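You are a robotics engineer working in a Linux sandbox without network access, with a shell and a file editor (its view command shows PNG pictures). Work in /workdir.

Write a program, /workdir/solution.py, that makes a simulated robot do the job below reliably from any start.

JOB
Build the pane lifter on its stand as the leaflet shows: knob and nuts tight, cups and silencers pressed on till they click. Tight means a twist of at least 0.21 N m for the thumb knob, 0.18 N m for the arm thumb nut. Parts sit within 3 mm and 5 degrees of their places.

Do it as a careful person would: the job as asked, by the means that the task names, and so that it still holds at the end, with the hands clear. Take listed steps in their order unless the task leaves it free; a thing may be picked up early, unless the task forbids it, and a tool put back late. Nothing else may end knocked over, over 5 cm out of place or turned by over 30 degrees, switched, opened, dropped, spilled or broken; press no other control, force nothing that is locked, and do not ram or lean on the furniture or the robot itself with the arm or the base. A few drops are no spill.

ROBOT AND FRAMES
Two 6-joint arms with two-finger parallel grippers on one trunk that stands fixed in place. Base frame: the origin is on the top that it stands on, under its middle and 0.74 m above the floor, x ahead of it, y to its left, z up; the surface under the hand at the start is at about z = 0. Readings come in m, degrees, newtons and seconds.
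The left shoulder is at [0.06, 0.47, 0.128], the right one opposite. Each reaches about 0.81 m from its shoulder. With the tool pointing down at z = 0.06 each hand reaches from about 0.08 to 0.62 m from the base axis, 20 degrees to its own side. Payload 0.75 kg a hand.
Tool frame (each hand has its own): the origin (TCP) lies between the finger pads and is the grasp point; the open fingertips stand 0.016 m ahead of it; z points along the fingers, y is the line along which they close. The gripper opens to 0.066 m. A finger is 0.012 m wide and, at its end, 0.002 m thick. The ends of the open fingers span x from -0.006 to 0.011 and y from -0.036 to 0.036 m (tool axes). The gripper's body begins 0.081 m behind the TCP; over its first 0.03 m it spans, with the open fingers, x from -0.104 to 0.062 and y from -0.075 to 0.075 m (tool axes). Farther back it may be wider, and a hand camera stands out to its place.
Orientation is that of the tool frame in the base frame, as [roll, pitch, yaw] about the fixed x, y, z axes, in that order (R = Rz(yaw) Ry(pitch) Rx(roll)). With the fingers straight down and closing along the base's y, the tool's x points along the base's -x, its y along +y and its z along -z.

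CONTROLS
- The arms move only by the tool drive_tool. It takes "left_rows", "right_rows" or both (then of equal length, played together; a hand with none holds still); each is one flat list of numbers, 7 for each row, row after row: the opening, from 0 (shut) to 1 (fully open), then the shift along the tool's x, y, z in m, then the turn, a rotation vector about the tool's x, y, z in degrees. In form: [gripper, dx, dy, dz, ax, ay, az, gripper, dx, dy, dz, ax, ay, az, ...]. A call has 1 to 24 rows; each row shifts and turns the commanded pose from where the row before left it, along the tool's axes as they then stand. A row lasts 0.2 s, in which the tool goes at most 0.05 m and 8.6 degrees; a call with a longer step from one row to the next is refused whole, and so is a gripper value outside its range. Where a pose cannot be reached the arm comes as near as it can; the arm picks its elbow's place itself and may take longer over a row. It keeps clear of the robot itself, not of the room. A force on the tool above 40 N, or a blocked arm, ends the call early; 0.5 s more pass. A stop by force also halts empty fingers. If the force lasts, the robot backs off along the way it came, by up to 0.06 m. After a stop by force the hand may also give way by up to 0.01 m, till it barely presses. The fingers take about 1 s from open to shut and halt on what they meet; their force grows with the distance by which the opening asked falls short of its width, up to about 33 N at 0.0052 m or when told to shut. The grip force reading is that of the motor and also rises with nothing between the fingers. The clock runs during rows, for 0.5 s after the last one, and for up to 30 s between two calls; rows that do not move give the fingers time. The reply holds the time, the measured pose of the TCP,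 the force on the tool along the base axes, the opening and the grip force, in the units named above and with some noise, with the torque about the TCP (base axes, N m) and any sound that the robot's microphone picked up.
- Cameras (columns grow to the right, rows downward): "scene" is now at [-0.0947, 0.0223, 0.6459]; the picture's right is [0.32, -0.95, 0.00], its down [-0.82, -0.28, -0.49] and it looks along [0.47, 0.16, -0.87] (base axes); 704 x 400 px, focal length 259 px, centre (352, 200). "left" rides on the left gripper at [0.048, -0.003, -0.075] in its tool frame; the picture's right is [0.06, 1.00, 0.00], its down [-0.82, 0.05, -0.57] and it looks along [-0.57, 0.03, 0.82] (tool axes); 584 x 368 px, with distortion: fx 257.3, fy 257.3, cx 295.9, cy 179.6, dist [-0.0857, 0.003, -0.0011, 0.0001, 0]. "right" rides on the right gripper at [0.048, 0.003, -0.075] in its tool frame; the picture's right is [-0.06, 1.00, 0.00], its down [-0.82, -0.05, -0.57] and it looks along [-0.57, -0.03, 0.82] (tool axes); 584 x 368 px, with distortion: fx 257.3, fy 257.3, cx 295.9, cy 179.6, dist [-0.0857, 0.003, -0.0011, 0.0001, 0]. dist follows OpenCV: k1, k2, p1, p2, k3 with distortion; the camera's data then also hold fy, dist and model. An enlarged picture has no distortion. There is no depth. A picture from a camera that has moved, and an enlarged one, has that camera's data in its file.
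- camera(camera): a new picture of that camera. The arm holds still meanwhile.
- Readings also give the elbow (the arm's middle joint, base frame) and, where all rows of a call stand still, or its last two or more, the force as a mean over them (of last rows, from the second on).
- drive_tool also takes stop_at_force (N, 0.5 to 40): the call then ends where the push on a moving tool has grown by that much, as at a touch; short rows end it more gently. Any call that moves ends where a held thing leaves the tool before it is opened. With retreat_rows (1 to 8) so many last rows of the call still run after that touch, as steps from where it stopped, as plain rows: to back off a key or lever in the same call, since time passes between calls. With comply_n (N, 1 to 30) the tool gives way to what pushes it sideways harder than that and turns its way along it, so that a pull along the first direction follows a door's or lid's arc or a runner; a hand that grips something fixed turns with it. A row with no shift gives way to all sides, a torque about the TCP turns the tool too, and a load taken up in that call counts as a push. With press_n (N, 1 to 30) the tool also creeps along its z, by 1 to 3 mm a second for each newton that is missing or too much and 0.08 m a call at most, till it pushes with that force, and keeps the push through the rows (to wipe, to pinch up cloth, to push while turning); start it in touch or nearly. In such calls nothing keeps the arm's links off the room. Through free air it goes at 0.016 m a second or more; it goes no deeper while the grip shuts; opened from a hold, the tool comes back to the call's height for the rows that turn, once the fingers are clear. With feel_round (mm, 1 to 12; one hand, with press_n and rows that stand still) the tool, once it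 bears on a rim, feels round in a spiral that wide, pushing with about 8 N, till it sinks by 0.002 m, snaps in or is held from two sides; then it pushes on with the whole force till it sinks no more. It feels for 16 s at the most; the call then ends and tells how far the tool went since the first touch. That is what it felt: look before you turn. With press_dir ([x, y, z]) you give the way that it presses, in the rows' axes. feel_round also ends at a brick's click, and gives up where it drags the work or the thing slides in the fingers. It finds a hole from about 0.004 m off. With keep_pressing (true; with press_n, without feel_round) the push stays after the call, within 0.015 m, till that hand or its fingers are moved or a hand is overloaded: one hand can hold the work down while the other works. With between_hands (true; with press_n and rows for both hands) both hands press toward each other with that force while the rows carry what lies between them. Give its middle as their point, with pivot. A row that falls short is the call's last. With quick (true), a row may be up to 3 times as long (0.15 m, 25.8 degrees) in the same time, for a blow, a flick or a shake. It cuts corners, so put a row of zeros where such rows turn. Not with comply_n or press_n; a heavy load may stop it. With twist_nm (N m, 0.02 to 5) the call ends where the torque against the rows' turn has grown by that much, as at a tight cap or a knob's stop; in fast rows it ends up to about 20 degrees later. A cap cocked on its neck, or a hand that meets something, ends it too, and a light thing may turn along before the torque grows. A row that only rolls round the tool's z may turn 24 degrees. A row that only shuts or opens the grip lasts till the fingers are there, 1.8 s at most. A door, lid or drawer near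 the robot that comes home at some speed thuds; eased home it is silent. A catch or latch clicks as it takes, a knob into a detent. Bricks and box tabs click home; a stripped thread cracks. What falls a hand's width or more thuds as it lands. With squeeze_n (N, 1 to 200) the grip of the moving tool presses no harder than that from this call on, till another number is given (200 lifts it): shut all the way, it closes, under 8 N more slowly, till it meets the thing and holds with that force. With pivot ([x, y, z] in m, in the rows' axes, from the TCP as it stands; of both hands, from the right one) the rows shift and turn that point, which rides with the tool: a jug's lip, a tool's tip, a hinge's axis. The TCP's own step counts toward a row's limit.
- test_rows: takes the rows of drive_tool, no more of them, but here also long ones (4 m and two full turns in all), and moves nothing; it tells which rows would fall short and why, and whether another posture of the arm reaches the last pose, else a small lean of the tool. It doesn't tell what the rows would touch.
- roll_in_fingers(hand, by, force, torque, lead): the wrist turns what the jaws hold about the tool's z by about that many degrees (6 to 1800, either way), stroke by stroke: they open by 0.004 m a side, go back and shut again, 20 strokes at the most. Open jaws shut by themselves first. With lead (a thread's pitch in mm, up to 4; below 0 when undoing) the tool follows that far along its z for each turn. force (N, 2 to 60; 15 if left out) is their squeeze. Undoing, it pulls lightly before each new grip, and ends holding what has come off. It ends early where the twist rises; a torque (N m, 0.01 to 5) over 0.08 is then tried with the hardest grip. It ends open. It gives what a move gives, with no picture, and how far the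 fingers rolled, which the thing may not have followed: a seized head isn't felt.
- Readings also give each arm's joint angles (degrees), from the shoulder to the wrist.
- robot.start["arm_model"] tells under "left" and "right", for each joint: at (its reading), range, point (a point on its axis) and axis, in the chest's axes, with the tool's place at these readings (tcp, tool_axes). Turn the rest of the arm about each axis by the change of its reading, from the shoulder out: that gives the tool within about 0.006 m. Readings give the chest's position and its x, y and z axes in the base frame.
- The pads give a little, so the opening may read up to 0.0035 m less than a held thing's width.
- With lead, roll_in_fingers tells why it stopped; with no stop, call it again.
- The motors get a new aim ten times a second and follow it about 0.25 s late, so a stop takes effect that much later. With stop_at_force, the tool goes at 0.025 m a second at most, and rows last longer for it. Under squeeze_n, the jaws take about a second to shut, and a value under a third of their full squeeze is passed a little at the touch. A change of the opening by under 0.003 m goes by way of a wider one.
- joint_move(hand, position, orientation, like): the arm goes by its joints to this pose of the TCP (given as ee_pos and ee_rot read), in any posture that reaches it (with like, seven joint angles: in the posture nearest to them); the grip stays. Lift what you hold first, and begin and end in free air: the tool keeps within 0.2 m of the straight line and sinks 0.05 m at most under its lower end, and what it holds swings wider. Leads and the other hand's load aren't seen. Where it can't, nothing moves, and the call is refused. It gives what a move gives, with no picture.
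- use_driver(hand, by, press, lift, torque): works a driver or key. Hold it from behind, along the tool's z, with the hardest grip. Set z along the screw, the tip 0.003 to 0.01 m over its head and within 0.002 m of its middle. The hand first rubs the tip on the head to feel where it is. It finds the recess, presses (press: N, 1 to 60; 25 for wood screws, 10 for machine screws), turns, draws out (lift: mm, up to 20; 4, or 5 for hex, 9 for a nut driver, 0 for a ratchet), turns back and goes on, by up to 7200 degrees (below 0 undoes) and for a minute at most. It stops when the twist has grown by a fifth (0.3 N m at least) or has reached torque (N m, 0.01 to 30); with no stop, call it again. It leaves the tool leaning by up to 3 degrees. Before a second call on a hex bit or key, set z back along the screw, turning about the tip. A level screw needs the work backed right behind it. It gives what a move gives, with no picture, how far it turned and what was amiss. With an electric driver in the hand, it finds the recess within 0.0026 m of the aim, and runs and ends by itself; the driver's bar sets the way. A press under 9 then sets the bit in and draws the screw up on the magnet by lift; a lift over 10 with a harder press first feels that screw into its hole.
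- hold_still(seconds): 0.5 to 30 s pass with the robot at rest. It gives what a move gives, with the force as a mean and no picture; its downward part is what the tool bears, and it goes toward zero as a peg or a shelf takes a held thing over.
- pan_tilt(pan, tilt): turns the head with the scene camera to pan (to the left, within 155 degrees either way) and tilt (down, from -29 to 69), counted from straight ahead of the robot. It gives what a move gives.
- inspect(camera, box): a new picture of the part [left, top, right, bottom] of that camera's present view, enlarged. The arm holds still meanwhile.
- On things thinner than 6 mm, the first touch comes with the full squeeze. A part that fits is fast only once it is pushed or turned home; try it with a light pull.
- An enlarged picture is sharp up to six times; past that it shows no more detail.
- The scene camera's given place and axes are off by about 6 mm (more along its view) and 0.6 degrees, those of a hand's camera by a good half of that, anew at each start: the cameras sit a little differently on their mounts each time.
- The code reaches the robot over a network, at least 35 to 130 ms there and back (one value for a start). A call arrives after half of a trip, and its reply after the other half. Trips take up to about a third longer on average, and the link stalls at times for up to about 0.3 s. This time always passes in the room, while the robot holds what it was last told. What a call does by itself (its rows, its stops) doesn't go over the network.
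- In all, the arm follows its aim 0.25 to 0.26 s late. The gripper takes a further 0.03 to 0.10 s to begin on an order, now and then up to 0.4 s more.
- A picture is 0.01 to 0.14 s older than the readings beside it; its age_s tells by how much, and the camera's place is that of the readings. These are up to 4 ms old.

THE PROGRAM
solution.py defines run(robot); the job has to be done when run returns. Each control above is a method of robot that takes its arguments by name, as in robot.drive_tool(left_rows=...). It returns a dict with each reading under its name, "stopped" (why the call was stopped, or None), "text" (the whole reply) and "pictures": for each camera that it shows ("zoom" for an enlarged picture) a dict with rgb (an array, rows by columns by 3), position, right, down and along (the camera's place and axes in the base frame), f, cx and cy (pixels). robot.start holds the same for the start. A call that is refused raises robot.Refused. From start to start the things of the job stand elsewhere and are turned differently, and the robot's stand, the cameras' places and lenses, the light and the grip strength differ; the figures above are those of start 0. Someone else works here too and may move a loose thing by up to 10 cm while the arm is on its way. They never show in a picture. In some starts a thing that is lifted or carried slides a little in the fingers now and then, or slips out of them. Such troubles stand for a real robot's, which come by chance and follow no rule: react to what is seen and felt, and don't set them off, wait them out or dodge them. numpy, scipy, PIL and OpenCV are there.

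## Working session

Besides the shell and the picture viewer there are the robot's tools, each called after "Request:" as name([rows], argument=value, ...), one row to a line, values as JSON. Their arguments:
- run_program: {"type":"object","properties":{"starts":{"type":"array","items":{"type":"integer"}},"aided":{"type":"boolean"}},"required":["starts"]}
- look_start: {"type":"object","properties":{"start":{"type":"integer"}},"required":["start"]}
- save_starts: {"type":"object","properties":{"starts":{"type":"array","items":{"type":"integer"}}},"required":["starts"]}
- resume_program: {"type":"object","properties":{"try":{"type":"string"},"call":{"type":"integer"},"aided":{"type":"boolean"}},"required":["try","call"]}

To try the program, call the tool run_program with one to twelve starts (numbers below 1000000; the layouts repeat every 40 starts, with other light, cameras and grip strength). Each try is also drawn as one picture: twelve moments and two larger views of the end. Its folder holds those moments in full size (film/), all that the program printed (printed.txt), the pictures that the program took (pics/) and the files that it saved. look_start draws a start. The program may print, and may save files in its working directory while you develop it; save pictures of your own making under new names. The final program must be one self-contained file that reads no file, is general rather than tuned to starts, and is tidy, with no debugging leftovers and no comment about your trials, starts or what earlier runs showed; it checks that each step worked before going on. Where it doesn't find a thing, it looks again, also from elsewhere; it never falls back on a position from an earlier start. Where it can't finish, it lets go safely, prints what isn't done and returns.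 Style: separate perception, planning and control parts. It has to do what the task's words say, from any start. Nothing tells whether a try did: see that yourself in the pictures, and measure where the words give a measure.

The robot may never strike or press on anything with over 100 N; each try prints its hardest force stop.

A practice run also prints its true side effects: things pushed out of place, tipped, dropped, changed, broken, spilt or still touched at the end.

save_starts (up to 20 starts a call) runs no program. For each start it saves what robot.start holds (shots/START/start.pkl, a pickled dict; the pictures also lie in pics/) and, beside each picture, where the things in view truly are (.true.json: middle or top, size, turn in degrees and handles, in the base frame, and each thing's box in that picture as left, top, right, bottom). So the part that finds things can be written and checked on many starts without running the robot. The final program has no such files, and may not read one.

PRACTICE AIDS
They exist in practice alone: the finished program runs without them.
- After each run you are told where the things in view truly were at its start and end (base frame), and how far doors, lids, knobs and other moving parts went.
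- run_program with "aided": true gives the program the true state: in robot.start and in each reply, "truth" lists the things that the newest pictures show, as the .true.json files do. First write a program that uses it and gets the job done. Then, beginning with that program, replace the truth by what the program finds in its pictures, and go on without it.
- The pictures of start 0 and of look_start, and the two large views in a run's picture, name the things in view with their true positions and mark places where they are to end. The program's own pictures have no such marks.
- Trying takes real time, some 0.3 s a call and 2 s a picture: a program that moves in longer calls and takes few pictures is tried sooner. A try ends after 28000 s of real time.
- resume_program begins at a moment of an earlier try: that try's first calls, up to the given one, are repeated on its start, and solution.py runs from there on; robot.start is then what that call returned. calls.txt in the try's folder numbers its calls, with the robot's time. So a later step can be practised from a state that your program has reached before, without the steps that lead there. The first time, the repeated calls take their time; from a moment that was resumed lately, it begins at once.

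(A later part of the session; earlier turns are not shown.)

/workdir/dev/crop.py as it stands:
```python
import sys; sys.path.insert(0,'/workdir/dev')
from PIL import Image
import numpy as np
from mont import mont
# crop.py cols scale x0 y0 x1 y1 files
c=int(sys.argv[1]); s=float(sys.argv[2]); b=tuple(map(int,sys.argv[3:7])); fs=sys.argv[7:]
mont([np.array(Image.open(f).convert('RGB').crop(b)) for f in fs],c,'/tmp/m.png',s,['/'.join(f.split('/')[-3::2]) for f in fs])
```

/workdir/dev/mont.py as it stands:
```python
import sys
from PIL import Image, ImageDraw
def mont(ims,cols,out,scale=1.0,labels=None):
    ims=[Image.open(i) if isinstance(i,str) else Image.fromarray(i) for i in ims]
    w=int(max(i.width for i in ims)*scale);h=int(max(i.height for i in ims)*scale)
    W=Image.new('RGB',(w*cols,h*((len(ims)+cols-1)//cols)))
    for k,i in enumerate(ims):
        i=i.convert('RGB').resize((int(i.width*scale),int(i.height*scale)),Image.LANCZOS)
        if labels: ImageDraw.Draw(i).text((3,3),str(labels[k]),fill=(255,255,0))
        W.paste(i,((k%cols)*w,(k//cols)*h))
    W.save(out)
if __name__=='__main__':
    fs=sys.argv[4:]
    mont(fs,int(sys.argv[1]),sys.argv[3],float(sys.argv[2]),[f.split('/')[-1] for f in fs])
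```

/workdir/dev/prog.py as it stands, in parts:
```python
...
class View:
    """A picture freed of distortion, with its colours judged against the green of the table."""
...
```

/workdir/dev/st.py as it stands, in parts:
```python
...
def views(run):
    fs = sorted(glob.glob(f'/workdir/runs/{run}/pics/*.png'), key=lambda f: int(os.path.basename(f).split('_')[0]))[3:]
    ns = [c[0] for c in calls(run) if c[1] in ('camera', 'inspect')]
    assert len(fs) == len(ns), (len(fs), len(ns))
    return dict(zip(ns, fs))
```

```bash
cd /workdir; grep -h -B1 -A1 "refind" runs/03[6-9]_start*/log.txt | grep -v "^--" | cut -d' ' -f2- | awk '{printf "%s\n", substr($0,1,150)}' | sed -E 's/ (F|sta|hol|sle|cup|nut|sil|arm|bea|eje|kno)\^?[01]\.[0-9]+//g' | paste - - - | cut -c1-210 | head -70
```

```text
c77  look r sil*0.60 held [ 2.9 -0.  12.4] -0.3 rx0.3 w14.2	c78  refind held [-0.2 -0.1 18.6] 10.4 rx0.0 w14.2	c79  look r sil*0.83 held [-0.2 -0.1 18.7] 11.0 rx-0.0 w14.2
c174  look l bea*0.56 held [ 4.  -0.  11.8] 2.0 rx0.5 w31.5	c175  refind held [ 9.3 -0.  11. ] 0.9 rx0.2 w31.5	c176  look l bea*0.68 held [10.2 -0.  10.8] 0.6 rx0.2 w31.5
c697  look r held [ 1.8  0.  12.7] 55.0 rx0.0 w14.1	c698  refind held [ 5.7 -0.   4. ] 37.2 rx-0.5 w14.1	c699  look r sil*0.71 held [ 5.9 -0.   3.5] 37.2 rx-0.5 w14.1
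c755  look l sil*0.53 held [ 0.7  0.2 12.6] 45.4 rx-1.1 w14.2	c756  refind held [4.  0.5 7.5] 43.0 rx-0.4 w14.2	c757  look l sil*0.71 held [3.8 0.5 7.8] 43.3 rx-0.4 w14.2
c1045  look l cup*0.50 held [ 2.7 -0.2 -6.5] -0.2 rx0.2 w33.2	c1046  refind held [ 1.2 -0.7 -3.9] -3.1 rx1.7 w33.2	c1047  look l cup*0.67 held [ 1.3 -0.7 -4. ] -2.7 rx1.8 w33.2
c1067  look l held [ 1.4 -0.7 -4.3] -2.7 rx2.4 w32.8	c1068  refind held [ 3.  -0.5 -8.5] -5.1 rx3.0 w32.8	c1069  look l cup*0.63 held [ 3.  -0.5 -8.5] -5.5 rx3.2 w32.8
c1076  look l cup*0.59 held [ 3.  -0.5 -8.4] -5.5 rx3.4 w32.9	c1077  refind held [ 2.6 -0.9 -7.8] -6.4 rx6.4 w32.9	c1078  look l cup*0.94 held [ 2.9 -0.8 -8.2] -5.6 rx6.6 w32.9
c1150  look r cup*0.60 held [  5.7  -0.  -17.3] -28.9 rx0.7 w29.6	c1151  refind held [  5.5   0.2 -17.9] -23.8 rx0.3 w29.6	c1152  look r cup*0.62 held [  5.4   0.2 -17.9] -23.5 rx0.2 w29.6
c1159  look r cup*0.53 held [  5.7   0.2 -18.2] -22.9 rx0.2 w30.0	c1160  refind held [  6.    0.1 -18.6] -22.3 rx-0.1 w30.0	c1161  look r cup*0.55 held [  5.8   0.1 -18.5] -22.0 rx-0.1 w30.0
c73  look l bea*0.58 held [ 3.9 -0.  12.3] 10.6 rx-0.1 w32.0	c74  refind held [ 4.8  0.  11.6] 12.9 rx-0.7 w32.0	c75  look l bea*0.73 held [ 5.1  0.  11.4] 13.6 rx-0.7 w32.0
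c247  look r held [ 2.7  0.  13.7] 45.2 rx0.0 w14.6	c248  refind held [ 5.   0.  13.3] 53.4 rx-0.9 w14.6	c249  look r sil*0.74 held [ 5.   0.  13.4] 53.3 rx-1.0 w14.6
c316  look r held [ 2.7  0.  13.4] 45.2 rx0.0 w13.9	c317  refind held [5.5 0.7 6.6] 37.5 rx0.0 w13.9	c318  look r sil*0.71 held [5.6 0.7 6.2] 37.4 rx0.0 w13.9
c359  look l sil*0.53 held [ 3.   0.1 13. ] -104.7 rx0.3 w14.7	c360  refind held [ 2.6  0.1 13.7] -98.2 rx0.4 w14.7	c361  look l sil*0.76 held [ 2.6  0.1 13.7] -98.3 rx0.4 w14.7
c262  look l sil*0.53 held [ 1.2  0.  14.4] 44.2 rx0.0 w14.2	c263  refind held [ 3.7 -0.4  6.2] 39.8 rx-0.6 w14.2	c264  look l sil*0.71 held [ 3.7 -0.4  6.2] 39.7 rx-0.7 w14.2
c428  look r held [-0.9  0.  14.6] 135.1 rx0.0 w24.4	c429  refind held [-0.9  0.  14.6] 135.1 rx0.0 w24.4	c430  look r held [-0.9  0.  14.6] 135.1 rx0.0 w24.4
c245  look r held [ 2.9  0.  13.1] -120.0 rx0.0 w14.6	c246  refind held [6.4 0.5 6.7] -124.5 rx-0.1 w14.6	c247  look r sil*0.56 held [6.4 0.5 6.6] -124.6 rx-0.1 w14.6
c422  look r held [ 2.6  0.  13.1] 45.0 rx0.0 w14.8	c423  refind held [ 2.6  0.  13.1] 45.0 rx0.0 w14.8	c424  look r held [ 2.6  0.  13.1] 45.0 rx0.0 w14.8
c100  look r cup*0.51 held [ 4.7 -0.5  7.1] -71.3 rx0.6 w35.1	c101  refind held [ 1.8 -0.7  8. ] -60.1 rx0.5 w35.1	c102  look r cup*0.54 held [ 1.8 -0.7  8. ] -60.0 rx0.4 w35.1
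c518  look r  held [ 1.2  0.  13.9] -0.3 rx0.0 w24.8	c519  refind held [ 1.2  0.  13.9] -0.3 rx0.0 w24.8	c520  look r  held [ 1.2  0.  13.9] -0.3 rx0.0 w24.8
c644  look r held [ 1.1  0.  15.3] -0.1 rx0.0 w24.5	c645  refind held [ 1.1  0.  15.3] -0.1 rx0.0 w24.5	c646  look r held [ 1.1  0.  15.3] -0.1 rx0.0 w24.5
c788  look r held [ 3.4  0.  12.8] -29.9 rx0.0 w14.7	c789  refind held [ 3.4  0.  12.8] -29.9 rx0.0 w14.7	c790  look r held [ 3.4  0.  12.8] -29.9 rx0.0 w14.7
c795  look r held [ 3.4  0.  12.8] -29.9 rx0.0 w14.7	c796  refind held [-7.1 -0.2  7. ] -12.7 rx0.4 w14.7	c797  look r sil*0.52 held [-7.2 -0.2  6.9] -13.0 rx0.4 w14.7
c893  look r  held [-7.2 -0.2  6.9] -13.0 rx0.4 w14.7	c894  refind held [-7.2 -0.2  6.9] -13.0 rx0.4 w14.7	c895  look r  held [-7.2 -0.2  6.9] -13.0 rx0.4 w14.7
c927  look r held [-2.8  0.  18.6] 44.8 rx0.0 w14.3	c928  refind held [-2.8  0.  18.6] 44.8 rx0.0 w14.3	c929  look r held [-2.8  0.  18.6] 44.8 rx0.0 w14.3
c230  look l kno*0.51 held [-1.2  0.1 12. ] -0.5 rx0.0 w31.1	c231  refind held [-2.  -0.2 12.5] -30.7 rx-0.4 w31.1	c232  look l kno*0.85 held [-2.1 -0.2 12.5] -30.8 rx-0.4 w31.1
c622  look r held [-1.   0.  17.5] 45.6 rx0.0 w14.6	c623  refind held [4.8 0.1 6.1] 31.2 rx0.2 w14.6	c624  look r sil*0.70 held [5.  0.1 5.7] 30.9 rx0.2 w14.6
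c677  look l sil*0.58 held [ 3.1 -0.1 14.1] -120.9 rx-0.0 w14.4	c678  refind held [ 2.8 -0.  13.9] -129.2 rx0.3 w14.4	c679  look l sil*0.69 held [ 2.7 -0.  13.9] -129.0 rx0.3 w14.4
c742  look l held [ 0.1  0.  15. ] 52.2 rx0.0 w14.3	c743  refind held [ 0.1  0.  15. ] 52.2 rx0.0 w14.3	c744  look l held [ 0.1  0.  15. ] 52.2 rx0.0 w14.3
c769  look l sil*0.62 held [ 3.2  0.  11.2] 0.2 rx-0.4 w14.4	c770  refind held [ 1.2  0.3 15.1] 6.6 rx-0.6 w14.4	c771  look l sil*0.68 held [ 1.3  0.3 14.9] 6.3 rx-0.6 w14.4
c786  look l held [ 1.3  0.3 14.5] 6.3 rx-0.6 w14.4	c787  refind held [-7.6  0.2 17.6] -27.6 rx-0.7 w14.4	c788  look l sil*0.74 held [-7.5  0.2 17.6] -27.5 rx-0.7 w14.4
c824  look l sil*0.50 held [-6.7  0.1 15.4] -27.2 rx-0.8 w14.5	c825  refind held [ 2.9  0.1 22.2] -20.2 rx-0.9 w14.5	c826  look l sil*0.70 held [ 3.   0.1 22.1] -20.1 rx-0.9 w14.5
c857  look l sil*0.60 held [ 2.1 -0.  13.1] 45.7 rx-0.1 w14.5	c858  refind held [ 4.  -0.2 11.4] 50.5 rx0.5 w14.5	c859  look l sil*0.65 held [ 4.1 -0.2 11.2] 50.1 rx0.5 w14.5
c77  look r held [ 2.8  0.  12.1] -0.2 rx0.0 w14.5	c78  refind held [ 0.3 -0.2 15.7] 5.3 rx0.0 w14.5	c79  look r sil*0.73 held [ 0.4 -0.2 15.7] 5.3 rx0.0 w14.5
c570  look r held [-1.5  0.  14.6] 134.5 rx0.0 w24.5	c571  refind held [-1.5  0.  14.6] 134.5 rx0.0 w24.5	c572  look r held [-1.5  0.  14.6] 134.5 rx0.0 w24.5
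c852  look r cup*0.56 held [ 2.4  0.  -4.5] -15.1 rx-0.3 w33.7	c853  refind held [ 4.   0.4 -8.3] -7.5 rx-3.5 w33.7	c854  look r cup*0.84 held [ 4.   0.4 -8.3] -7.6 rx-3.7 w33.7
c572  look r sil*0.60 held [ 3.8 -0.  13.7] -0.9 rx-0.3 w14.5	c573  refind held [ 0.8 -0.3 19.5] 9.1 rx-0.4 w14.5	c574  look r sil*0.77 held [ 1.  -0.3 19.2] 8.3 rx-0.4 w14.5
c694  look l sil*0.60 held [ 0.4  0.1 13.2] 45.5 rx0.3 w14.6	c695  refind held [-0.7  0.3 16.5] 53.8 rx0.3 w14.6	c696  look l sil*0.70 held [-0.9  0.3 16.9] 54.4 rx0.3 w14.6
c734  look l held [ 2.7  0.  13.6] 45.1 rx0.0 w14.5	c735  refind held [ 7.4 -0.7  4.7] 36.2 rx0.4 w14.5	c736  look l sil*0.61 held [ 7.5 -0.7  4.7] 36.2 rx0.4 w14.5
c770  look l held [ 1.8  0.  15.1] 44.9 rx0.0 w14.4	c771  refind held [ 1.8  0.  15.1] 44.9 rx0.0 w14.4	c772  look l held [ 1.8  0.  15.1] 44.9 rx0.0 w14.4
c810  look l held [ 2.6  0.  13.5] 45.1 rx0.0 w15.0	c811  refind held [5.4 0.2 9. ] 40.7 rx-0.4 w15.0	c812  look l sil*0.60 held [5.4 0.3 9.1] 40.6 rx-0.4 w15.0
c1067  look l held [ 2.9 -0.2 -5.4] -0.1 rx0.1 w33.6	c1068  refind held [ 1.1 -0.2 -3.4] -4.8 rx1.5 w33.6	c1069  look l cup*0.62 held [ 1.1 -0.2 -3.4] -4.8 rx1.6 w33.6
c1075  look l cup*0.57 held [ 0.6 -0.3 -2.8] -5.7 rx1.7 w33.6	c1076  refind held [ 3.2 -0.9 -7.3] -0.4 rx4.0 w33.6	c1077  look l cup*0.74 held [ 2.9 -1.  -7.6] 1.2 rx4.4 w33.6
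c594  look r sil*0.60 held [ 3.7 -0.  12.3] 0.4 rx-1.0 w14.7	c595  refind held [ 2.  -0.  15.7] 8.0 rx-1.0 w14.7	c596  look r sil*0.75 held [ 1.8 -0.  15.8] 8.4 rx-1.0 w14.7
c644  look r held [ 3.6  0.  12.6] -0.2 rx0.0 w14.8	c645  refind held [ 0.5 -0.4 18.3] 9.9 rx-0.4 w14.8	c646  look r sil*0.78 held [ 0.3 -0.5 18.5] 10.4 rx-0.4 w14.8
c779  look l sil*0.58 held [ 3.6 -0.1 11.6] 45.5 rx0.4 w14.2	c780  refind held [ 5.7 -0.1  5.3] 35.4 rx1.2 w14.2	c781  look l sil*0.66 held [ 5.7 -0.1  5.4] 35.5 rx1.2 w14.2
c835  look l sil*0.61 held [ 2.8 -0.1 11.6] 44.9 rx0.3 w14.5	c836  refind held [ 4.1 -0.1  7.5] 37.3 rx0.9 w14.5	c837  look l sil*0.63 held [ 4.3 -0.1  7. ] 36.9 rx0.9 w14.5
c908  look l held [ 2.8  0.  13.9] 45.2 rx0.0 w14.5	c909  refind held [ 5.9 -0.2  6.4] 35.7 rx1.6 w14.5	c910  look l sil*0.68 held [ 6.  -0.2  6. ] 35.3 rx1.6 w14.5
```

```bash
cd /workdir/dev; cat st.py; ls ../runs/039_start55/pics | head -5; ls ../runs/039_start55/pics | wc -l; O=../runs/039_start55/ov; python3 crop.py 4 2.5 230 90 380 240 $O/0779.jpg $O/0781.jpg $O/0835.jpg $O/0838.jpg $O/0908.jpg $O/0910.jpg $O/0753.jpg $O/0809.jpg
```

```text
import pickle, sys, os
sys.path.insert(0, '/workdir/dev')
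import prog
from prog import *
np.set_printoptions(precision=1, suppress=True, linewidth=200)
class U(pickle.Unpickler):
    def persistent_load(s, pid):
        if pid[0] == 'kind':
            return next(v for v in vars(prog).values() if isinstance(v, Kind) and v.name == pid[1])
        return getattr(prog, pid[1])
def load(run, n):
    with open(f'/workdir/runs/{run}/st/{n:04d}.pkl', 'rb') as f: return U(f).load()
def show(P):
    for b in P.world.bodies:
        if b.state != 'robot': print(b.kind.name, b.state, b.rest, b.middle() * 1000, 'yaw %.0f' % np.degrees(heading(b.pose())), 'score %.2f' % b.score)
def plan(P, path='/tmp/m.png', extra=()):
    im = np.full((900, 1300, 3), 255, np.uint8)
    for b in P.world.bodies:
        pts = apply(b.pose(), b.kind.skin)
        col = (0, 0, 255) if b.kind is CROSS_ARM else (255, 0, 0) if b.kind is EJECTOR else (0, 160, 160) if b.kind is SLEEVE else (0, 0, 0) if b.kind is CUP else (130, 130, 130)
        for x, y, z in pts: cv2.circle(im, (int(650 - y * 1000), int(800 - x * 1000)), 1, col, -1)
    for pts in extra:
        for x, y, z in pts: cv2.circle(im, (int(650 - y * 1000), int(800 - x * 1000)), 1, (0, 200, 0), -1)
    cv2.imwrite(path, im)
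def calls(run):
    out = []
    with open(f'/workdir/runs/{run}/calls.pkl', 'rb') as f:
        while True:
            try: out.append(pickle.load(f))
            except EOFError: return out
import json, glob
def pic_of(run, n):
    """The picture taken by call n."""
    C = calls(run); r = next(c for c in C if c[0] == n)
    idx = sum(1 for c in C if c[1] in ('camera', 'inspect') and c[0] <= n)
    cam = r[2]['camera'] if r[1] == 'camera' else 'zoom'
    fs = sorted(glob.glob(f'/workdir/runs/{run}/pics/*.png'))
    return fs, idx, cam
def raw(f):
    c = json.load(open(f[:-4] + '.json')); c = {k: (np.array(v) if isinstance(v, list) else v) for k, v in c.items()}
    c['rgb'] = cv2.imread(f)[..., ::-1].copy(); return c
def views(run):
    fs = sorted(glob.glob(f'/workdir/runs/{run}/pics/*.png'), key=lambda f: int(os.path.basename(f).split('_')[0]))[3:]
    ns = [c[0] for c in calls(run) if c[1] in ('camera', 'inspect')]
    assert len(fs) == len(ns), (len(fs), len(ns))
    return dict(zip(ns, fs))
000_left.json
000_left.png
000_right.json
000_right.png
000_scene.json
382
```

View /tmp/m.png

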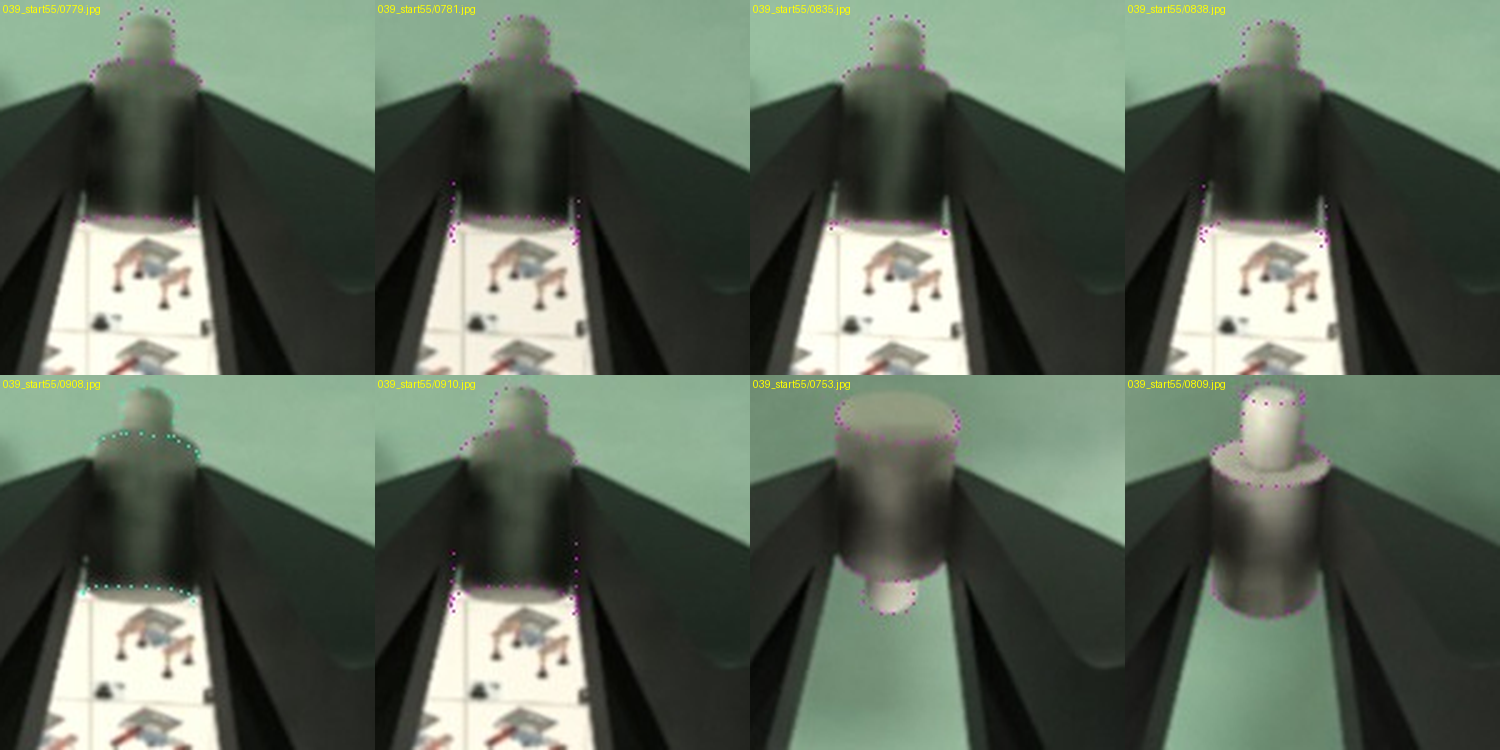

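```bash
cd /workdir; f(){ grep -E "PICK|PUT|MOUNT|##|DONE|INJECT|forget| add|refind|MEND" runs/$1/log.txt | awk -v a=$2 '{c=substr($2,2)+0} c>=a' | cut -d' ' -f2- | sed -E 's/ +cpu [0-9]+//' | cut -c1-120; }; echo 123; f 039_start123 480; echo; echo 137; f 039_start137 440
```

```text
123
c480 PICK thumb nut upright left [139.6 200.5  11.3] lean 0
c491 MOUNT left thumb nut left [409.1 179.2  74. ]
c560 DONE left thumb nut aside 0.4 h -0.0 ang 0.3
c560 PICK thumb nut inverted right [170.3 -79.8   4.6] lean 45
c573 PUT edge  [ 128.6 -200. ] lean 45
c574 INJECT thumb nut row 7
c575 ## Setback: the right arm was stopped: the held thing left the tool
c576  forget thumb nut held [164.6 -91.6 109.4]
c579  add thumb nut upright [166.6 -63.2]
c579 PICK thumb nut upright right [166.6 -63.1  11.4] lean 0
c583  forget thumb nut loose [166.6 -63.1  11.4]
c583  add thumb nut inverted [166.8 -63.5]
c583 ## Setback: the thumb nut is not as it was seen
c586 PICK thumb nut inverted right [166.7 -63.5   4.6] lean 45
c596 PUT edge  [ 128.6 -200. ] lean 45
c611  forget thumb nut loose [ 140.  -199.8   13. ]
c612 ## Setback: the thumb nut is not as it was seen
c632  add silencer upright [ 133.9 -200.3]
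c743 ## Stopping: no part was found for the right thumb nut
c745 ## Not done: right thumb nut, left silencer, right silencer, far left sleeve, near left sleeve, far right sleeve, n

137
c453 PICK thumb nut upright left [140.6  23.1  11.3] lean 0
c466 MOUNT left thumb nut left [309.8 176.2  74.3]
c467 INJECT thumb nut row 4
c468 ## Setback: the left arm was stopped: the held thing left the tool
c469  forget thumb nut held [201.3  54.4  90.4]
c472  add thumb nut upright [179.8  49.7]
c472 PICK thumb nut upright left [179.8  49.7  11.4] lean 0
c482 MOUNT left thumb nut left [310.3 176.2  74.6]
c544 DONE left thumb nut aside 0.6 h 0.1 ang 0.1
c544 PICK thumb nut upright right [ 215.8 -118.    11.4] lean 0
c549  forget thumb nut loose [ 216.3 -118.1   11.4]
c549  add thumb nut inverted [ 218.6 -119.2]
c549 ## Setback: the thumb nut is not as it was seen
c552 PICK thumb nut inverted right [ 218.5 -119.3    4.5] lean 45
c567 PUT edge  [ 150.1 -205.7] lean 45
c571  refind held [-1.5  0.  14.6] 134.5 rx0.0 w24.5
c585  forget thumb nut loose [ 160.5 -200.3   13. ]
c586 ## Setback: the thumb nut is not as it was seen
c597  add silencer upright [ 154.  -196.7]
c718 ## Stopping: no part was found for the right thumb nut
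c720 ## Not done: right thumb nut, left silencer, right silencer, far left sleeve, near left sleeve, far right sleeve, n
```

```bash
cd /workdir/dev; cat > pv.py <<'E'
import sys; from st import *
from mont import mont
# pv.py cols scale x0 y0 x1 y1 run:call ...   raw pictures (undistorted)
c=int(sys.argv[1]); s=float(sys.argv[2]); x0,y0,x1,y1=map(int,sys.argv[3:7]); ims=[]; V={}
for a in sys.argv[7:]:
    run,n=a.split(':'); V.setdefault(run,None)
    if V[run] is None: V[run]=views(run)
    ims.append(View(raw(V[run][int(n)])).rgb[y0:y1,x0:x1])
mont(ims,c,'/tmp/m.png',s,sys.argv[7:])
E
./lg 039_start123 596 640 150; ./lg 039_start137 567 600 150;  python3 pv.py 4 2.5 220 20 380 200 039_start123:611 039_start123:600 039_start137:585 039_start137:570
```

```text
c596 PUT edge  [ 128.6 -200. ] lean 45
c598  look r nut*0.68 sta0.87 cup0.84 sil0.86 sle0.89 sil0.73 held [-0.1 -0.1 15.7] 135.7 rx-0.4 w24.5
c599  look r nut*0.67 sta0.89 cup0.85 sil0.79 sle0.89 sil0.73 held [-0.  -0.1 15.7] 135.8 rx-0.7 w24.5
c601  reach 0.6/-0.1
c606  lower 7.0 -> -3.0: 1.1/-0.3 0.7/-0.1 0.4/0.3 0.4/0.6 0.2/2.4  F [-2.0, -1.7, 12.5]
c610  look r F0.99 sta0.83 cup0.89 sil0.86 sle0.81 sil0.89 sle0.83 
c611  look r F0.99 sta0.88 cup0.86 sil0.89 sle0.89 sil0.89 sle0.83 
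c611  forget thumb nut loose [ 140.  -199.8   13. ]
c612  look r F0.99 sta0.86 cup0.85 sil0.86 sle0.87 sil0.89 sle0.89 
c612 ## Setback: the thumb nut is not as it was seen
c615  look r F0.99 sta0.84 cup0.84 sil0.81 sle0.88 sil0.88 sle0.91 
c632  add silencer upright [ 133.9 -200.3]
c567 PUT edge  [ 150.1 -205.7] lean 45
c570  look r arm^1.00 sta1.00 hol0.84 cup0.87 sil0.86 cup0.58 sle0.93 held [-1.5  0.  14.6] 134.5 rx0.0 w24.5
c571  refind held [-1.5  0.  14.6] 134.5 rx0.0 w24.5
c572  look r arm^1.00 sta0.93 hol0.84 cup0.87 sil0.86 cup0.67 sle1.00 held [-1.5  0.  14.6] 134.5 rx0.0 w24.5
c573  look r arm^1.00 sta1.00 hol0.86 cup0.87 sil0.84 cup0.67 sle0.92 held [-1.5  0.  14.6] 134.5 rx0.0 w24.5
c575  reach 0.8/0.2
c580  lower 7.0 -> -3.0: 0.1/0.0 0.9/-0.1 0.2/0.3 0.9/0.4 0.3/1.7  F [-1.1, -5.7, 12.8]
c584  look r F0.99 arm^0.96 hol0.83 cup0.87 sil0.84 cup0.86 sle0.82 
c585  look r F0.99 arm^0.94 hol0.88 cup0.87 sil0.86 cup0.80 sle0.89 
c585  forget thumb nut loose [ 160.5 -200.3   13. ]
c586  look r F0.99 arm^0.94 hol0.88 cup0.89 sil0.86 cup0.82 sle0.82 
c586 ## Setback: the thumb nut is not as it was seen
c589  look r F0.99 arm^0.95 sta0.82 hol0.87 cup0.91 sil0.86 cup0.78 
c597  add silencer upright [ 154.  -196.7]Traceback (most recent call last):
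  File "/workdir/dev/pv.py", line 8, in <module>
    ims.append(View(raw(V[run][int(n)])).rgb[y0:y1,x0:x1])
                        ~~~~~~^^^^^^^^
KeyError: 600
```

View /tmp/m.png

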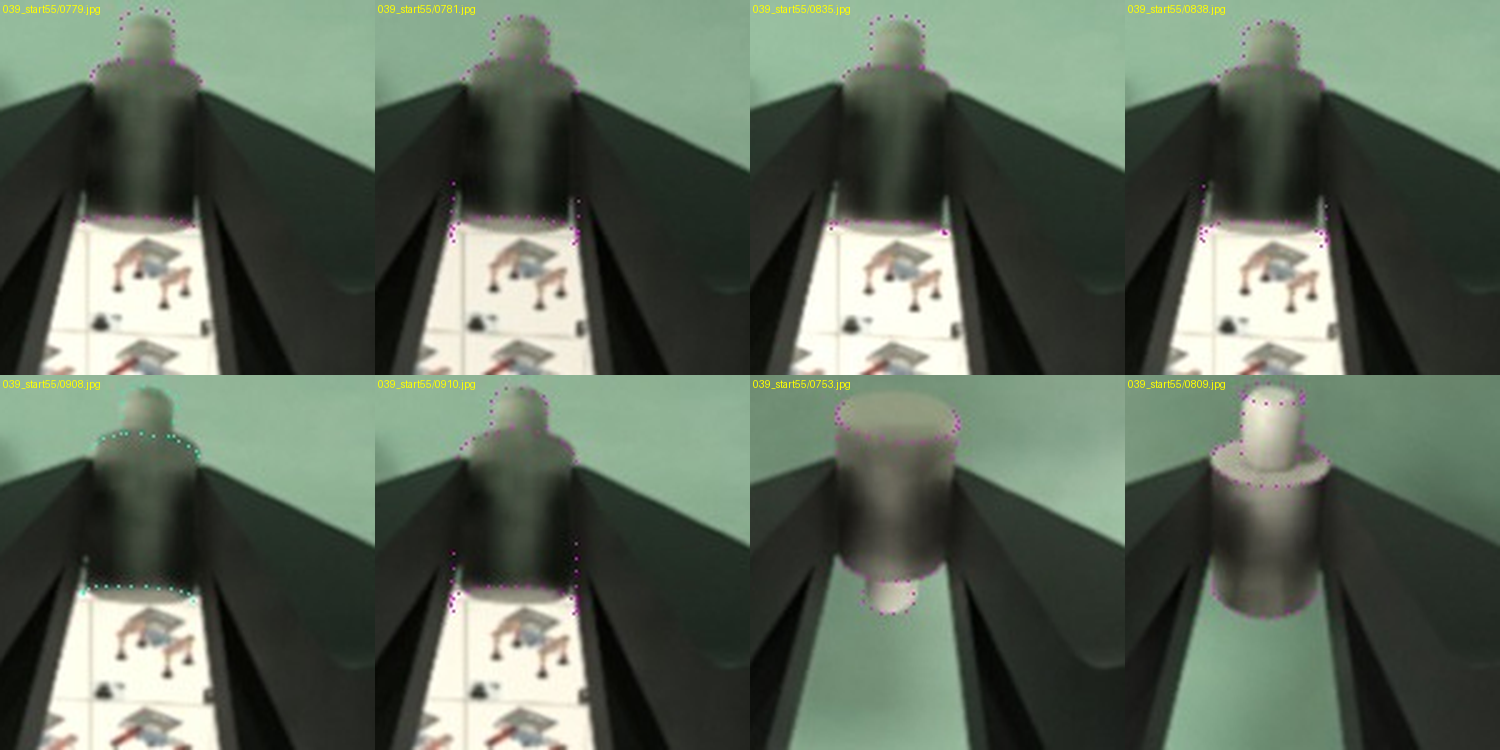

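```bash
cd /workdir/dev; O=../runs/039_start123/ov; P=../runs/039_start137/ov; python3 crop.py 4 2.2 220 20 380 220 $O/0599.jpg $O/0610.jpg $O/0612.jpg $O/0615.jpg $P/0570.jpg $P/0584.jpg $P/0586.jpg $P/0589.jpg
```

```text
(no output)
```

View /tmp/m.png

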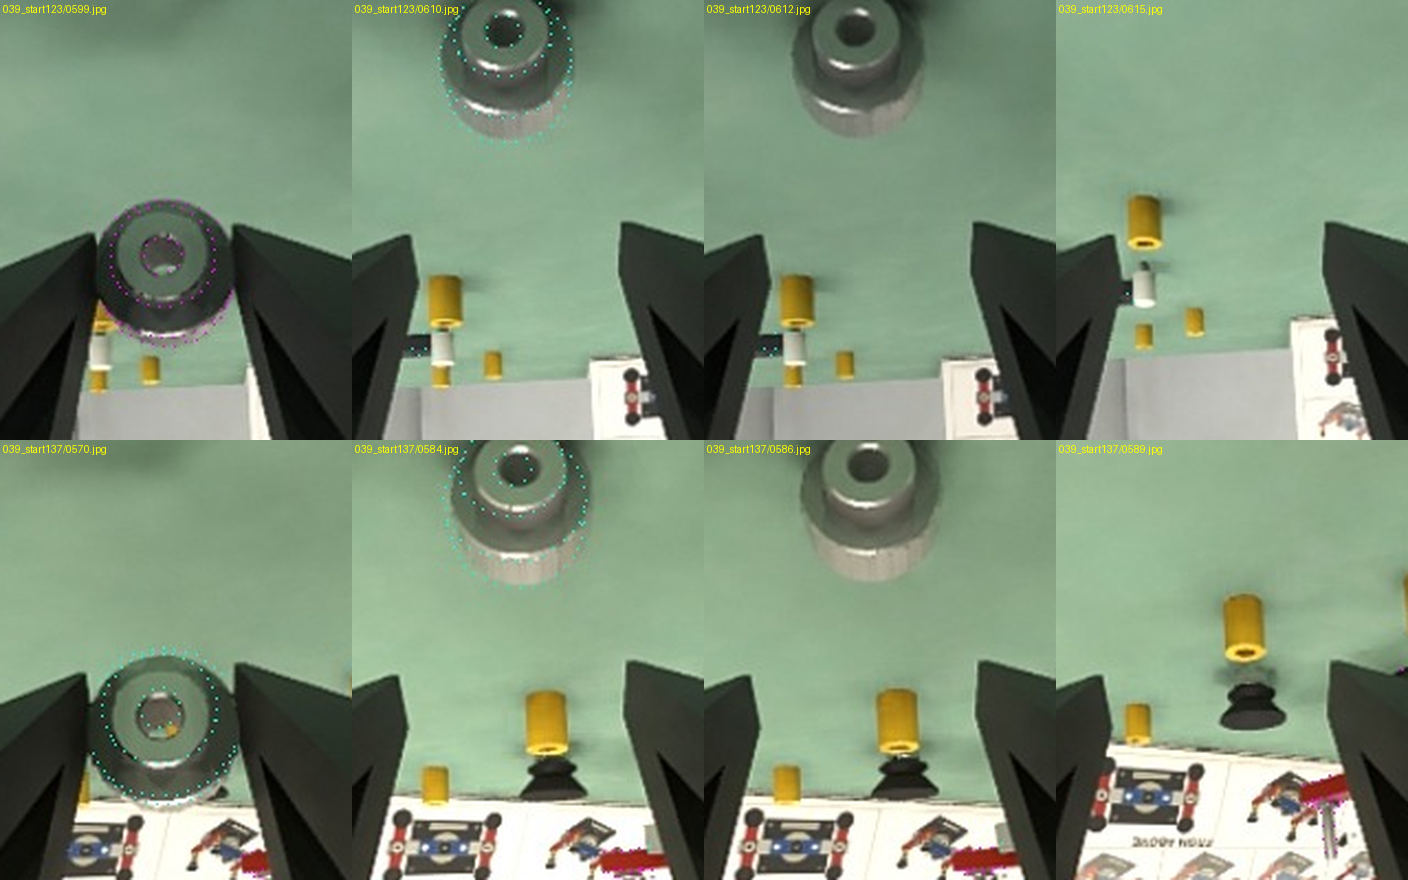

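```bash
cd /workdir; cat > dev/ev <<'E'
#!/bin/bash
# ev RUN_START FROM [TO]
grep -E "PICK|PUT|MOUNT|##|DONE|INJECT|forget| add|refind|MEND|HEARD (p|t)" /workdir/runs/$1/log.txt | awk -v a=$2 -v b=${3:-99999} '{c=substr($2,2)+0} c>=a&&c<=b' | cut -d' ' -f2- | sed -E 's/ +cpu [0-9]+//; s/silencer/sil/g; s/thumb //g; s/suction //; s/Setback: //; s/ +/ /g; s/\.[0-9]*( |\])/\1/g' | cut -c1-90 | paste -sd';' 
E
chmod +x dev/ev; for r in "122 690" "128 520" "131 560" "49 560 800"; do set -- $r; echo "== $1"; dev/ev 039_start$1 $2 $3; done; grep -l "add silencer lying" runs/0[23]*_start{8,48,88}/log.txt
```

```text
== 122
c735 DONE right nut aside 0 h 0 ang 0.5;c735 PICK sil upright left [362 -89 19] lean 15;c748 MOUNT left sil left [362 168 74];c772 DONE left sil aside 0 h 0 ang 0.5;c772 PICK sil upright right [ 494 -311 19] lean 30;c785 MOUNT right sil right [362 86 74];c789 refind held [ 3 0 12] -29 rx0 w14.7;c790 ## the sil cannot be made out in the fingers;c793 MOUNT right sil right [362 86 74];c796 refind held [-7 -0 7 ] -12 rx0 w14.7;c887 ## the right sil keeps catching;c890 PUT upright [ 320 -360] lean 13;c894 refind held [-7 -0 6] -13 rx0 w14.7;c907 forget sil loose [ 323 -359 19];c907 add sil lying [ 350 -347];c907 ## the sil is not as it was seen;c910 PICK sil lying right [ 350 -347 7] lean 45;c924 PUT upright [120 -40] lean 45;c928 refind held [-2 0 18] 44 rx0 w14.3;c941 PICK sil upright left [122 -37 19] lean 0;c954 MOUNT right sil left [362 86 74];c955 INJECT sil row 7;c956 ## the left arm was stopped: the held thing left the tool;c957 forget sil held [117 13 151];c959 add sil lying [111 -58];c959 PICK sil lying left [111 -58 7] lean 45;c970 PUT upright [ 80 180] lean 45;c971 INJECT sil row 8;c972 ## the left arm was stopped: the held thing left the tool;c973 forget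 sil held [ 66 21 119];c976 add sil upright [108 108];c976 PICK sil upright left [108 108 19] lean 0;c978 forget sil loose [107 109 19];c978 add sil inverted [109 110 ];c978 ## the sil is not as it was seen;c981 forget sil loose [109 110 11];c981 add sil upright [106 110];c981 PICK sil upright left [106 110 19] lean 0;c987 forget sil loose [106 110 19];c987 add sil inverted [109 110];c987 ## the sil is not as it was seen;c990 forget sil loose [109 110 11];c990 add sil upright [107 110];c990 PICK sil upright left [107 110 19] lean 0;c996 forget sil loose [106 110 19];c996 add sil inverted [109 110];c996 ## the sil is not as it was seen;c999 forget sil loose [109 110 11];c999 add sil upright [106 110 ];c999 PICK sil upright left [106 110 19] lean 0;c1005 forget sil loose [106 110 19];c1005 add sil inverted [108 110];c1005 ## the sil is not as it was seen;c1008 forget sil loose [108 110 11];c1008 add sil upright [106 110];c1008 PICK sil upright left [106 110 19] lean 0;c1014 forget sil loose [106 110 19];c1014 add sil inverted [108 110];c1014 ## the sil is not as it was seen;c1017 forget sil loose [108 110 11];c1017 add sil upright [106 110];c1017 PICK sil upright left [106 110 19] lean 0;c1023 forget sil loose [106 110 19];c1023 add sil inverted [108 110];c1023 ## the sil is not as it was seen;c1026 forget sil loose [108 110 11];c1026 add sil upright [106 110];c1026 ## Stopping: the right sil would not go on;c1027 ## Not done: right sil, far left sleeve, near left sleeve, far right sleeve, near ri
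== 128
c568 DONE right nut aside 0 h -0 ang 0.4;c568 PICK sil upright left [ 161 -178 19] lean 30;c580 MOUNT left sil left [308 124 74];c581 INJECT sil row 5;c582 ## the left arm was stopped: the held thing left the tool;c585 MOUNT left sil left [308 124 74];c604 DONE left sil aside 0 h 1 ang 0.1;c604 PICK sil lying right [ 426 -289 7] lean 45;c619 PUT upright [120 -40] lean 46;c623 refind held [4 0 6] 31 rx0 w14.6;c634 forget sil loose [120 -39 19];c634 add sil lying [104 -9];c634 ## the sil is not as it was seen;c637 PICK sil lying right [104 -9 7] lean 30;c648 PUT lying [117 110] lean 30;c649 INJECT sil row 6;c650 ## the right arm was stopped: the held thing left the tool;c651 forget sil held [109 52 109];c662 add sil lying [109 7];c663 PICK sil lying left [109 7 7] lean 30;c674 PUT lying [149 217 ] lean 30;c678 refind held [ 2 -0 13] -129 rx0 w14.4;c691 PICK sil lying left [138 198 7] lean 45;c701 PUT upright [140 200] lean 45;c702 INJECT sil row 9;c703 ## the left arm was stopped: the held thing left the tool;c704 forget sil held [135 204 108];c714 add sil lying [ 30 158];c716 PICK sil lying left [ 30 158 7] lean 45;c724 ## the left arm was stopped: stopped (left hand): the force on the tool passed its li;c727 PICK sil lying left [ 30 157 1] lean 45;c740 PUT upright [140 200] lean 52;c743 refind held [ 0 0 15 ] 52 rx0 w14.3;c756 PICK sil upright left [135 201 19] lean 0;c766 MOUNT right sil left [309 42 74];c770 refind held [ 1 0 15] 6 rx-0 w14.4;c787 refind held [-7 0 17] -27 rx-0 w14.4;c789 ## the right sil has not gone on straight;c792 MOUNT right sil left [309 42 74];c819 ## the right sil does not click;c822 PUT upright [140 200] lean 27;c825 refind held [ 2 0 22] -20 rx-0 w14.5;c838 add sil lying [147 216];c839 forget sil loose [140 200 19];c840 ## the sil is not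 as it was seen;c843 PICK sil lying left [147 216 7] lean 45;c855 ## Stopping: the right sil would not go on;c855 PUT upright [140 200] lean 45;c858 refind held [ 4 -0 11] 50 rx0 w14.5;c872 ## Not done: right sil, far left sleeve, near left sleeve, far right sleeve, near rig
== 131
c582 DONE left nut aside 0 h 0 ang 0.2;c582 PICK nut upright right [ 178 -172 11] lean 0;c595 MOUNT right nut right [258 -69 74];c671 DONE right nut aside 0 h -0 ang 0.4;c671 PICK sil upright left [366 -29 19] lean 15;c684 MOUNT left sil left [258 68 75 ];c702 DONE left sil aside 0 h 0 ang 0.5;c702 PICK sil upright right [ 127 -303 19] lean 0;c714 MOUNT right sil right [258 -13 74];c715 INJECT sil row 0;c716 ## the right arm was stopped: the held thing left the tool;c717 forget sil held [ 142 -259 83];c720 add sil lying [ 134 -267];c720 PICK sil lying right [ 134 -267 7] lean 45;c728 ## the right arm was stopped: stopped (right hand): the force on the tool passed its ;c731 PICK sil lying right [ 133 -269 4] lean 45;c744 PUT upright [120 -40] lean 52;c745 INJECT sil row 7;c746 ## the right arm was stopped: the held thing left the tool;c747 forget sil held [ 107 -233 109 ];c883 ## Stopping: no part was found for the right sil;c885 ## Not done: right sil, far left sleeve, near left sleeve, far right sleeve, near rig
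== 49
c570 PUT upright [120 -40] lean 0;c573 refind held [ 0 -0 19] 9 rx-0 w14.5;c586 forget sil loose [120 -40 19];c586 ## the sil is not as it was seen;c595 add sil lying [106 -10];c596 PICK sil upright right [437 -18 19] lean 15;c607 PUT upright [200 -20] lean 15;c622 PICK sil upright left [199 -20 19] lean 0;c633 MOUNT left sil left [361 172 74];c650 DONE left sil aside 0 h 1 ang 0.7;c650 PICK sil lying right [106 -10 7] lean 30;c661 PUT lying [150 -57 ] lean 30;c678 PICK sil lying left [159 -38 7] lean 45;c692 PUT upright [140 200] lean 45;c695 refind held [-0 0 16] 53 rx0 w14.6;c708 forget sil loose [140 201 19];c708 ## the sil is not as it was seen;c717 add sil lying [107 203];c718 PICK sil lying left [107 203 7] lean 45;c731 PUT upright [140 200] lean 45;c735 refind held [ 7 -0 4] 36 rx0 w14.5;c747 add sil lying [176 197];c748 forget sil loose [140 198 19];c749 ## the sil is not as it was seen;c752 PICK sil lying left [176 197 7] lean 45;c767 PUT upright [140 200] lean 45;c771 refind held [ 1 0 15] 44 rx0 w14.4;c785 forget sil loose [139 200 19];c786 ## the sil is not as it was seen;c795 add sil lying [155 198];c796 PICK sil lying left [155 198 7] lean 45
runs/033_start8/log.txt
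runs/037_start8/log.txtgrep: runs/0[23]*_start48/log.txt: No such file or directory
grep: runs/0[23]*_start88/log.txt: No such file or directory
```

```bash
cd /workdir/dev; sed -n '/^class Solid/,$p' ../parts/a_geom.py; ./lg 039_start131 720 731 150; ./lg 039_start122 976 990 150
```

```text
class Solid:
    """A convex piece, kept as corner points and bounding planes."""

    def __init__(self, corners):
        self.corners = np.array(corners, float)
        planes = np.unique(ConvexHull(self.corners).equations.round(7), axis=0)
        self.normals, self.offsets = planes[:, :3], planes[:, 3]
        self.middle = (self.corners.min(0) + self.corners.max(0)) / 2

    def skin(self, spacing):
        """Points that cover the surface, no farther apart than the spacing."""
        points = []
        for a, b, c in self.corners[ConvexHull(self.corners).simplices]:
            count = math.ceil(max(np.linalg.norm([b - a, c - a, c - b], axis=1)) / spacing * 2)
            i, j = np.triu_indices(count + 1)
            points.append(a + (np.outer(i, b - a) + np.outer(count - j, c - a)) / count)
        points = np.vstack(points)
        kept = np.unique(np.round(points / spacing), axis=0, return_index=True)[1]
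        return np.vstack([self.corners, points[kept]])

    def hides(self, eye, rays, margin):
        """Which rays from the eye pass through this piece."""
        slope = self.normals @ rays.T
        slope[slope == 0] = 1e-12
        crossing = (margin - self.normals @ eye - self.offsets)[:, None] / slope
        return np.where(slope < 0, crossing, 0).max(0) < np.where(slope > 0, crossing, 1).min(0)


def grazes(rays, balls):
    """Which rays from the origin (columns) pass through which balls (rows), each given as x, y, z and radius."""
    dots, lengths = balls[:, :3] @ rays.T, (rays * rays).sum(1)
    along = np.clip(dots / lengths, 0, 1)
    return along * (2 * dots - along * lengths) > (balls ** 2 @ (1, 1, 1, -1))[:, None]


def spread_out(counts):
    """For so many samples on each of several edges: the edge of each sample, and how far along it lies (0 to 1)."""
    counts = counts.astype(int)
    edge = np.repeat(np.arange(len(counts)), counts)
    return edge, (np.arange(len(edge)) - (np.cumsum(counts) - counts)[edge] + 0.5) / counts[edge]


def ball_around(points):
    middle = (points.min(0) + points.max(0)) / 2
    return np.r_[middle, np.linalg.norm(points - middle, axis=1).max() + 1 * MM]


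class Shape:
    """Convex pieces with the edges that a camera can find on them. Sizes are given in mm."""

    def __init__(self):
        self.solids, self.lines, self.rings, self.cones = [], [], [], []

    def line(self, start, end):
        self.lines.append((np.array(start, float) * MM, np.array(end, float) * MM))
        return self

    def outline(self, corners):
        for start, end in zip(corners, corners[1:] + corners[:1]):
            self.line(start, end)
        return self

    def ring(self, x, y, z, radius, weight=1):
        self.rings += [np.array([x, y, z, radius]) * MM] * weight
        return self

    def hull(self, corners):
        self.solids.append(Solid(np.array(corners, float) * MM))
        return self

    def box(self, x0, x1, y0, y1, z0, z1, foot=True):
        plan = [(x0, y0), (x1, y0), (x1, y1), (x0, y1)]
        for z in (z0, z1) if foot else (z1,):
            self.outline([(x, y, z) for x, y in plan])
        return self.hull([(x, y, z) for x, y in plan for z in (z0, z1)])

    def cone(self, x, y, z0, z1, r0, r1=None, rims=(1, 1), sides=1):
        """A round piece. The edges of its two rims and of its sides count so many times in a fit."""
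        r1 = r0 if r1 is None else r1
        angles = np.linspace(0, 2 * np.pi, 20, endpoint=False)
        self.ring(x, y, z0, r0, rims[0]).ring(x, y, z1, r1, rims[1])
        self.cones += [np.array([x, y, z0, z1, r0, r1]) * MM] * sides
        return self.hull([(x + r * np.cos(a), y + r * np.sin(a), z) for z, r in ((z0, r0), (z1, r1)) for a in angles])

    @cached_property
    def corners(self):
        return np.vstack([solid.corners for solid in self.solids])

    @cached_property
    def ball(self):
        return ball_around(self.corners)

    @cached_property
    def balls(self):
        return np.array([ball_around(solid.corners) for solid in self.solids])

    def skin(self, spacing):
        return np.vstack([solid.skin(spacing) for solid in self.solids])

    def gaps(self, points):
        """How far each of the points lies outside the shape."""
        return np.min([(points @ solid.normals.T + solid.offsets).max(1) for solid in self.solids], axis=0)

    def distance(self, points, far):
        """How far the nearest of the points lies outside the shape, at most `far`."""
        points = points[np.all((points > self.corners.min(0) - far) & (points < self.corners.max(0) + far), axis=1)]
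        return self.gaps(points).min(initial=far) if len(points) else far

    def hides(self, eye, points, margin):
        """Which of the points the shape, grown by a margin, hides from the eye."""
        rays, hidden = points - eye, np.zeros(len(points), bool)
        for solid, near in zip(self.solids, grazes(rays, self.balls - np.append(eye, 0))):
            near &= ~hidden
            if near.any():
                hidden[near] = solid.hides(eye, rays[near], margin)
        return hidden

    def contours(self, eye):
        """The straight edges, and the lines along which the round sides turn away from the eye."""
        lines = list(self.lines)
        for x, y, z0, z1, r0, r1 in self.cones:
            cosine = (r0 + (r1 - r0) * (eye[2] - z0) / (z1 - z0)) / max(math.hypot(eye[0] - x, eye[1] - y), 1e-9)
            for side in (-1, 1) if abs(cosine) < 1 else ():
                angle = math.atan2(eye[1] - y, eye[0] - x) + side * math.acos(cosine)
                lines.append([(x + r * math.cos(angle), y + r * math.sin(angle), z) for z, r in ((z0, r0), (z1, r1))])
        return np.array(lines).reshape(-1, 2, 3)

    def edges(self, eye, pitch):
        """Points on the edges seen from the eye, about pitch radians apart, and the edges' directions."""
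        starts, ends = self.contours(eye).transpose(1, 0, 2)
        line, share = spread_out(np.minimum(np.linalg.norm(unit(ends - eye) - unit(starts - eye), axis=1) / pitch, 60))
        rings = np.array(self.rings).reshape(-1, 4)
        counts = np.minimum(2 * np.pi * rings[:, 3] / np.linalg.norm(rings[:, :3] - eye, axis=1) / pitch, 72)
        ring, turns = spread_out(counts * (counts >= 5))
        cos, sin = np.cos(2 * np.pi * turns), np.sin(2 * np.pi * turns)
        points = np.vstack([starts[line] + share[:, None] * (ends - starts)[line],
                            rings[ring, :3] + rings[ring, 3:] * np.array([cos, sin, 0 * cos]).T])
        tangents = np.vstack([unit(ends - starts)[line], np.array([-sin, cos, 0 * cos]).T])
        shown = ~self.hides(eye, points, -0.03 * MM)
        return points[shown], tangents[shown]


class Group:
    """Several shapes, each with its pose, whose edges are sought together."""

    def __init__(self, members):
        self.members = members

    def edges(self, eye, pitch):
        edges = [(pose, *shape.edges(apply(inverse(pose), eye), pitch)) for shape, pose in self.members]
        return (np.vstack([apply(pose, points) for pose, points, _ in edges]),
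                np.vstack([tangents @ pose[:3, :3].T for pose, _, tangents in edges]))
c720  look r hol1.00 cup0.91 cup0.88 cup0.91 
c720  add silencer lying [ 134.2 -267.9]
c720 PICK silencer lying right [ 134.2 -267.9    7.9] lean 45  cpu 111
c722  look r F1.00 sil0.80 cup0.84 sle0.92 
c726  look r F1.00 sle0.88 cup0.55 
c727  look r F1.00 sil0.70 sle0.85 cup0.71 
c728 STOP stopped (right hand): the force on the tool passed its limit at 40 N (the readings are from after the stop); the commanded pose is now the m
c728 ## Setback: the right arm was stopped: stopped (right hand): the force on the tool passed its limit at 40 N (the readings are from after the stop
c731  look r F0.98 hol0.66 cup0.86 sil0.83 cup0.92 cup0.81 
c731 PICK silencer lying right [ 133.8 -269.4    4.1] lean 45  cpu 131
c976  look l cup0.82 sle0.78 
c976  add silencer upright [108.6 108.8]
c976 PICK silencer upright left [108.6 108.8  19.6] lean 0  cpu 164
c978  look l F0.99 sta0.81 sil0.64 bea^0.85 
c978  forget silencer loose [107.4 109.7  19.6]
c978  add silencer inverted [109.4 110. ]
c978 ## Setback: the silencer is not as it was seen
c981  look l F0.99 bea^0.68 sta0.79 arm^0.94 eje^0.69 sil0.82 sil^0.90 
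c981  forget silencer loose [109.2 110.   11.4]
c981  add silencer upright [106.9 110.1]
c981 PICK silencer upright left [106.9 110.1  19.5] lean 0  cpu 169
c983  look l F0.99 sta0.80 sil0.89 
c987  look l F1.00 sta0.75 sle0.92 
c987  forget silencer loose [106.6 110.   19.5]
c987  add silencer inverted [109.3 110.4]
c987 ## Setback: the silencer is not as it was seen
c990  look l F0.98 bea^0.86 sta0.79 arm^0.98 eje^0.53 sil0.67 sle1.00 
c990  forget silencer loose [109.3 110.4  11.4]
c990  add silencer upright [107.1 110.1]
c990 PICK silencer upright left [107.1 110.1  19.5] lean 0  cpu 175
```

```bash
cd /workdir/dev; A=../runs/039_start131/ov; B=../runs/039_start122/ov; C=../runs/039_start128/ov; D=../runs/039_start55/ov; ./lg 039_start128 716 727 120; ./lg 039_start55 854 864 120; python3 crop.py 4 2.5 230 60 380 210 $A/0726.jpg $A/0727.jpg $C/0722.jpg $C/0723.jpg $D/0861.jpg $D/0862.jpg $B/0987.jpg $B/0983.jpg
```

```text
c716 PICK silencer lying left [ 30.8 158.2   7.9] lean 45  cpu 145
c718  look l F1.00 sil0.72 
c722  look l F0.92 
c723  look l F0.90 sil0.71 
c724 STOP stopped (left hand): the force on the tool passed its limit at 40 N (the readings are from after the stop); th
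c724 ## Setback: the left arm was stopped: stopped (left hand): the force on the tool passed its limit at 40 N (the read
c727  look l F1.00 sil0.86 
c727 PICK silencer lying left [ 30.1 157.6   1.9] lean 45  cpu 155
c854  look l F0.97 bea^0.67 sta0.74 arm^0.70 sil0.81 
c854 PICK silencer lying left [256.1 240.5   7.9] lean 45  cpu 147
c857  look l F1.00 sil0.69 sta0.75 
c861  look l F0.94 
c862  look l F0.94 sil0.58 
c863 STOP stopped (left hand): the force on the tool passed its limit at 44 N (the readings are from after the stop); th
c863 ## Setback: the left arm was stopped: stopped (left hand): the force on the tool passed its limit at 44 N (the read
```

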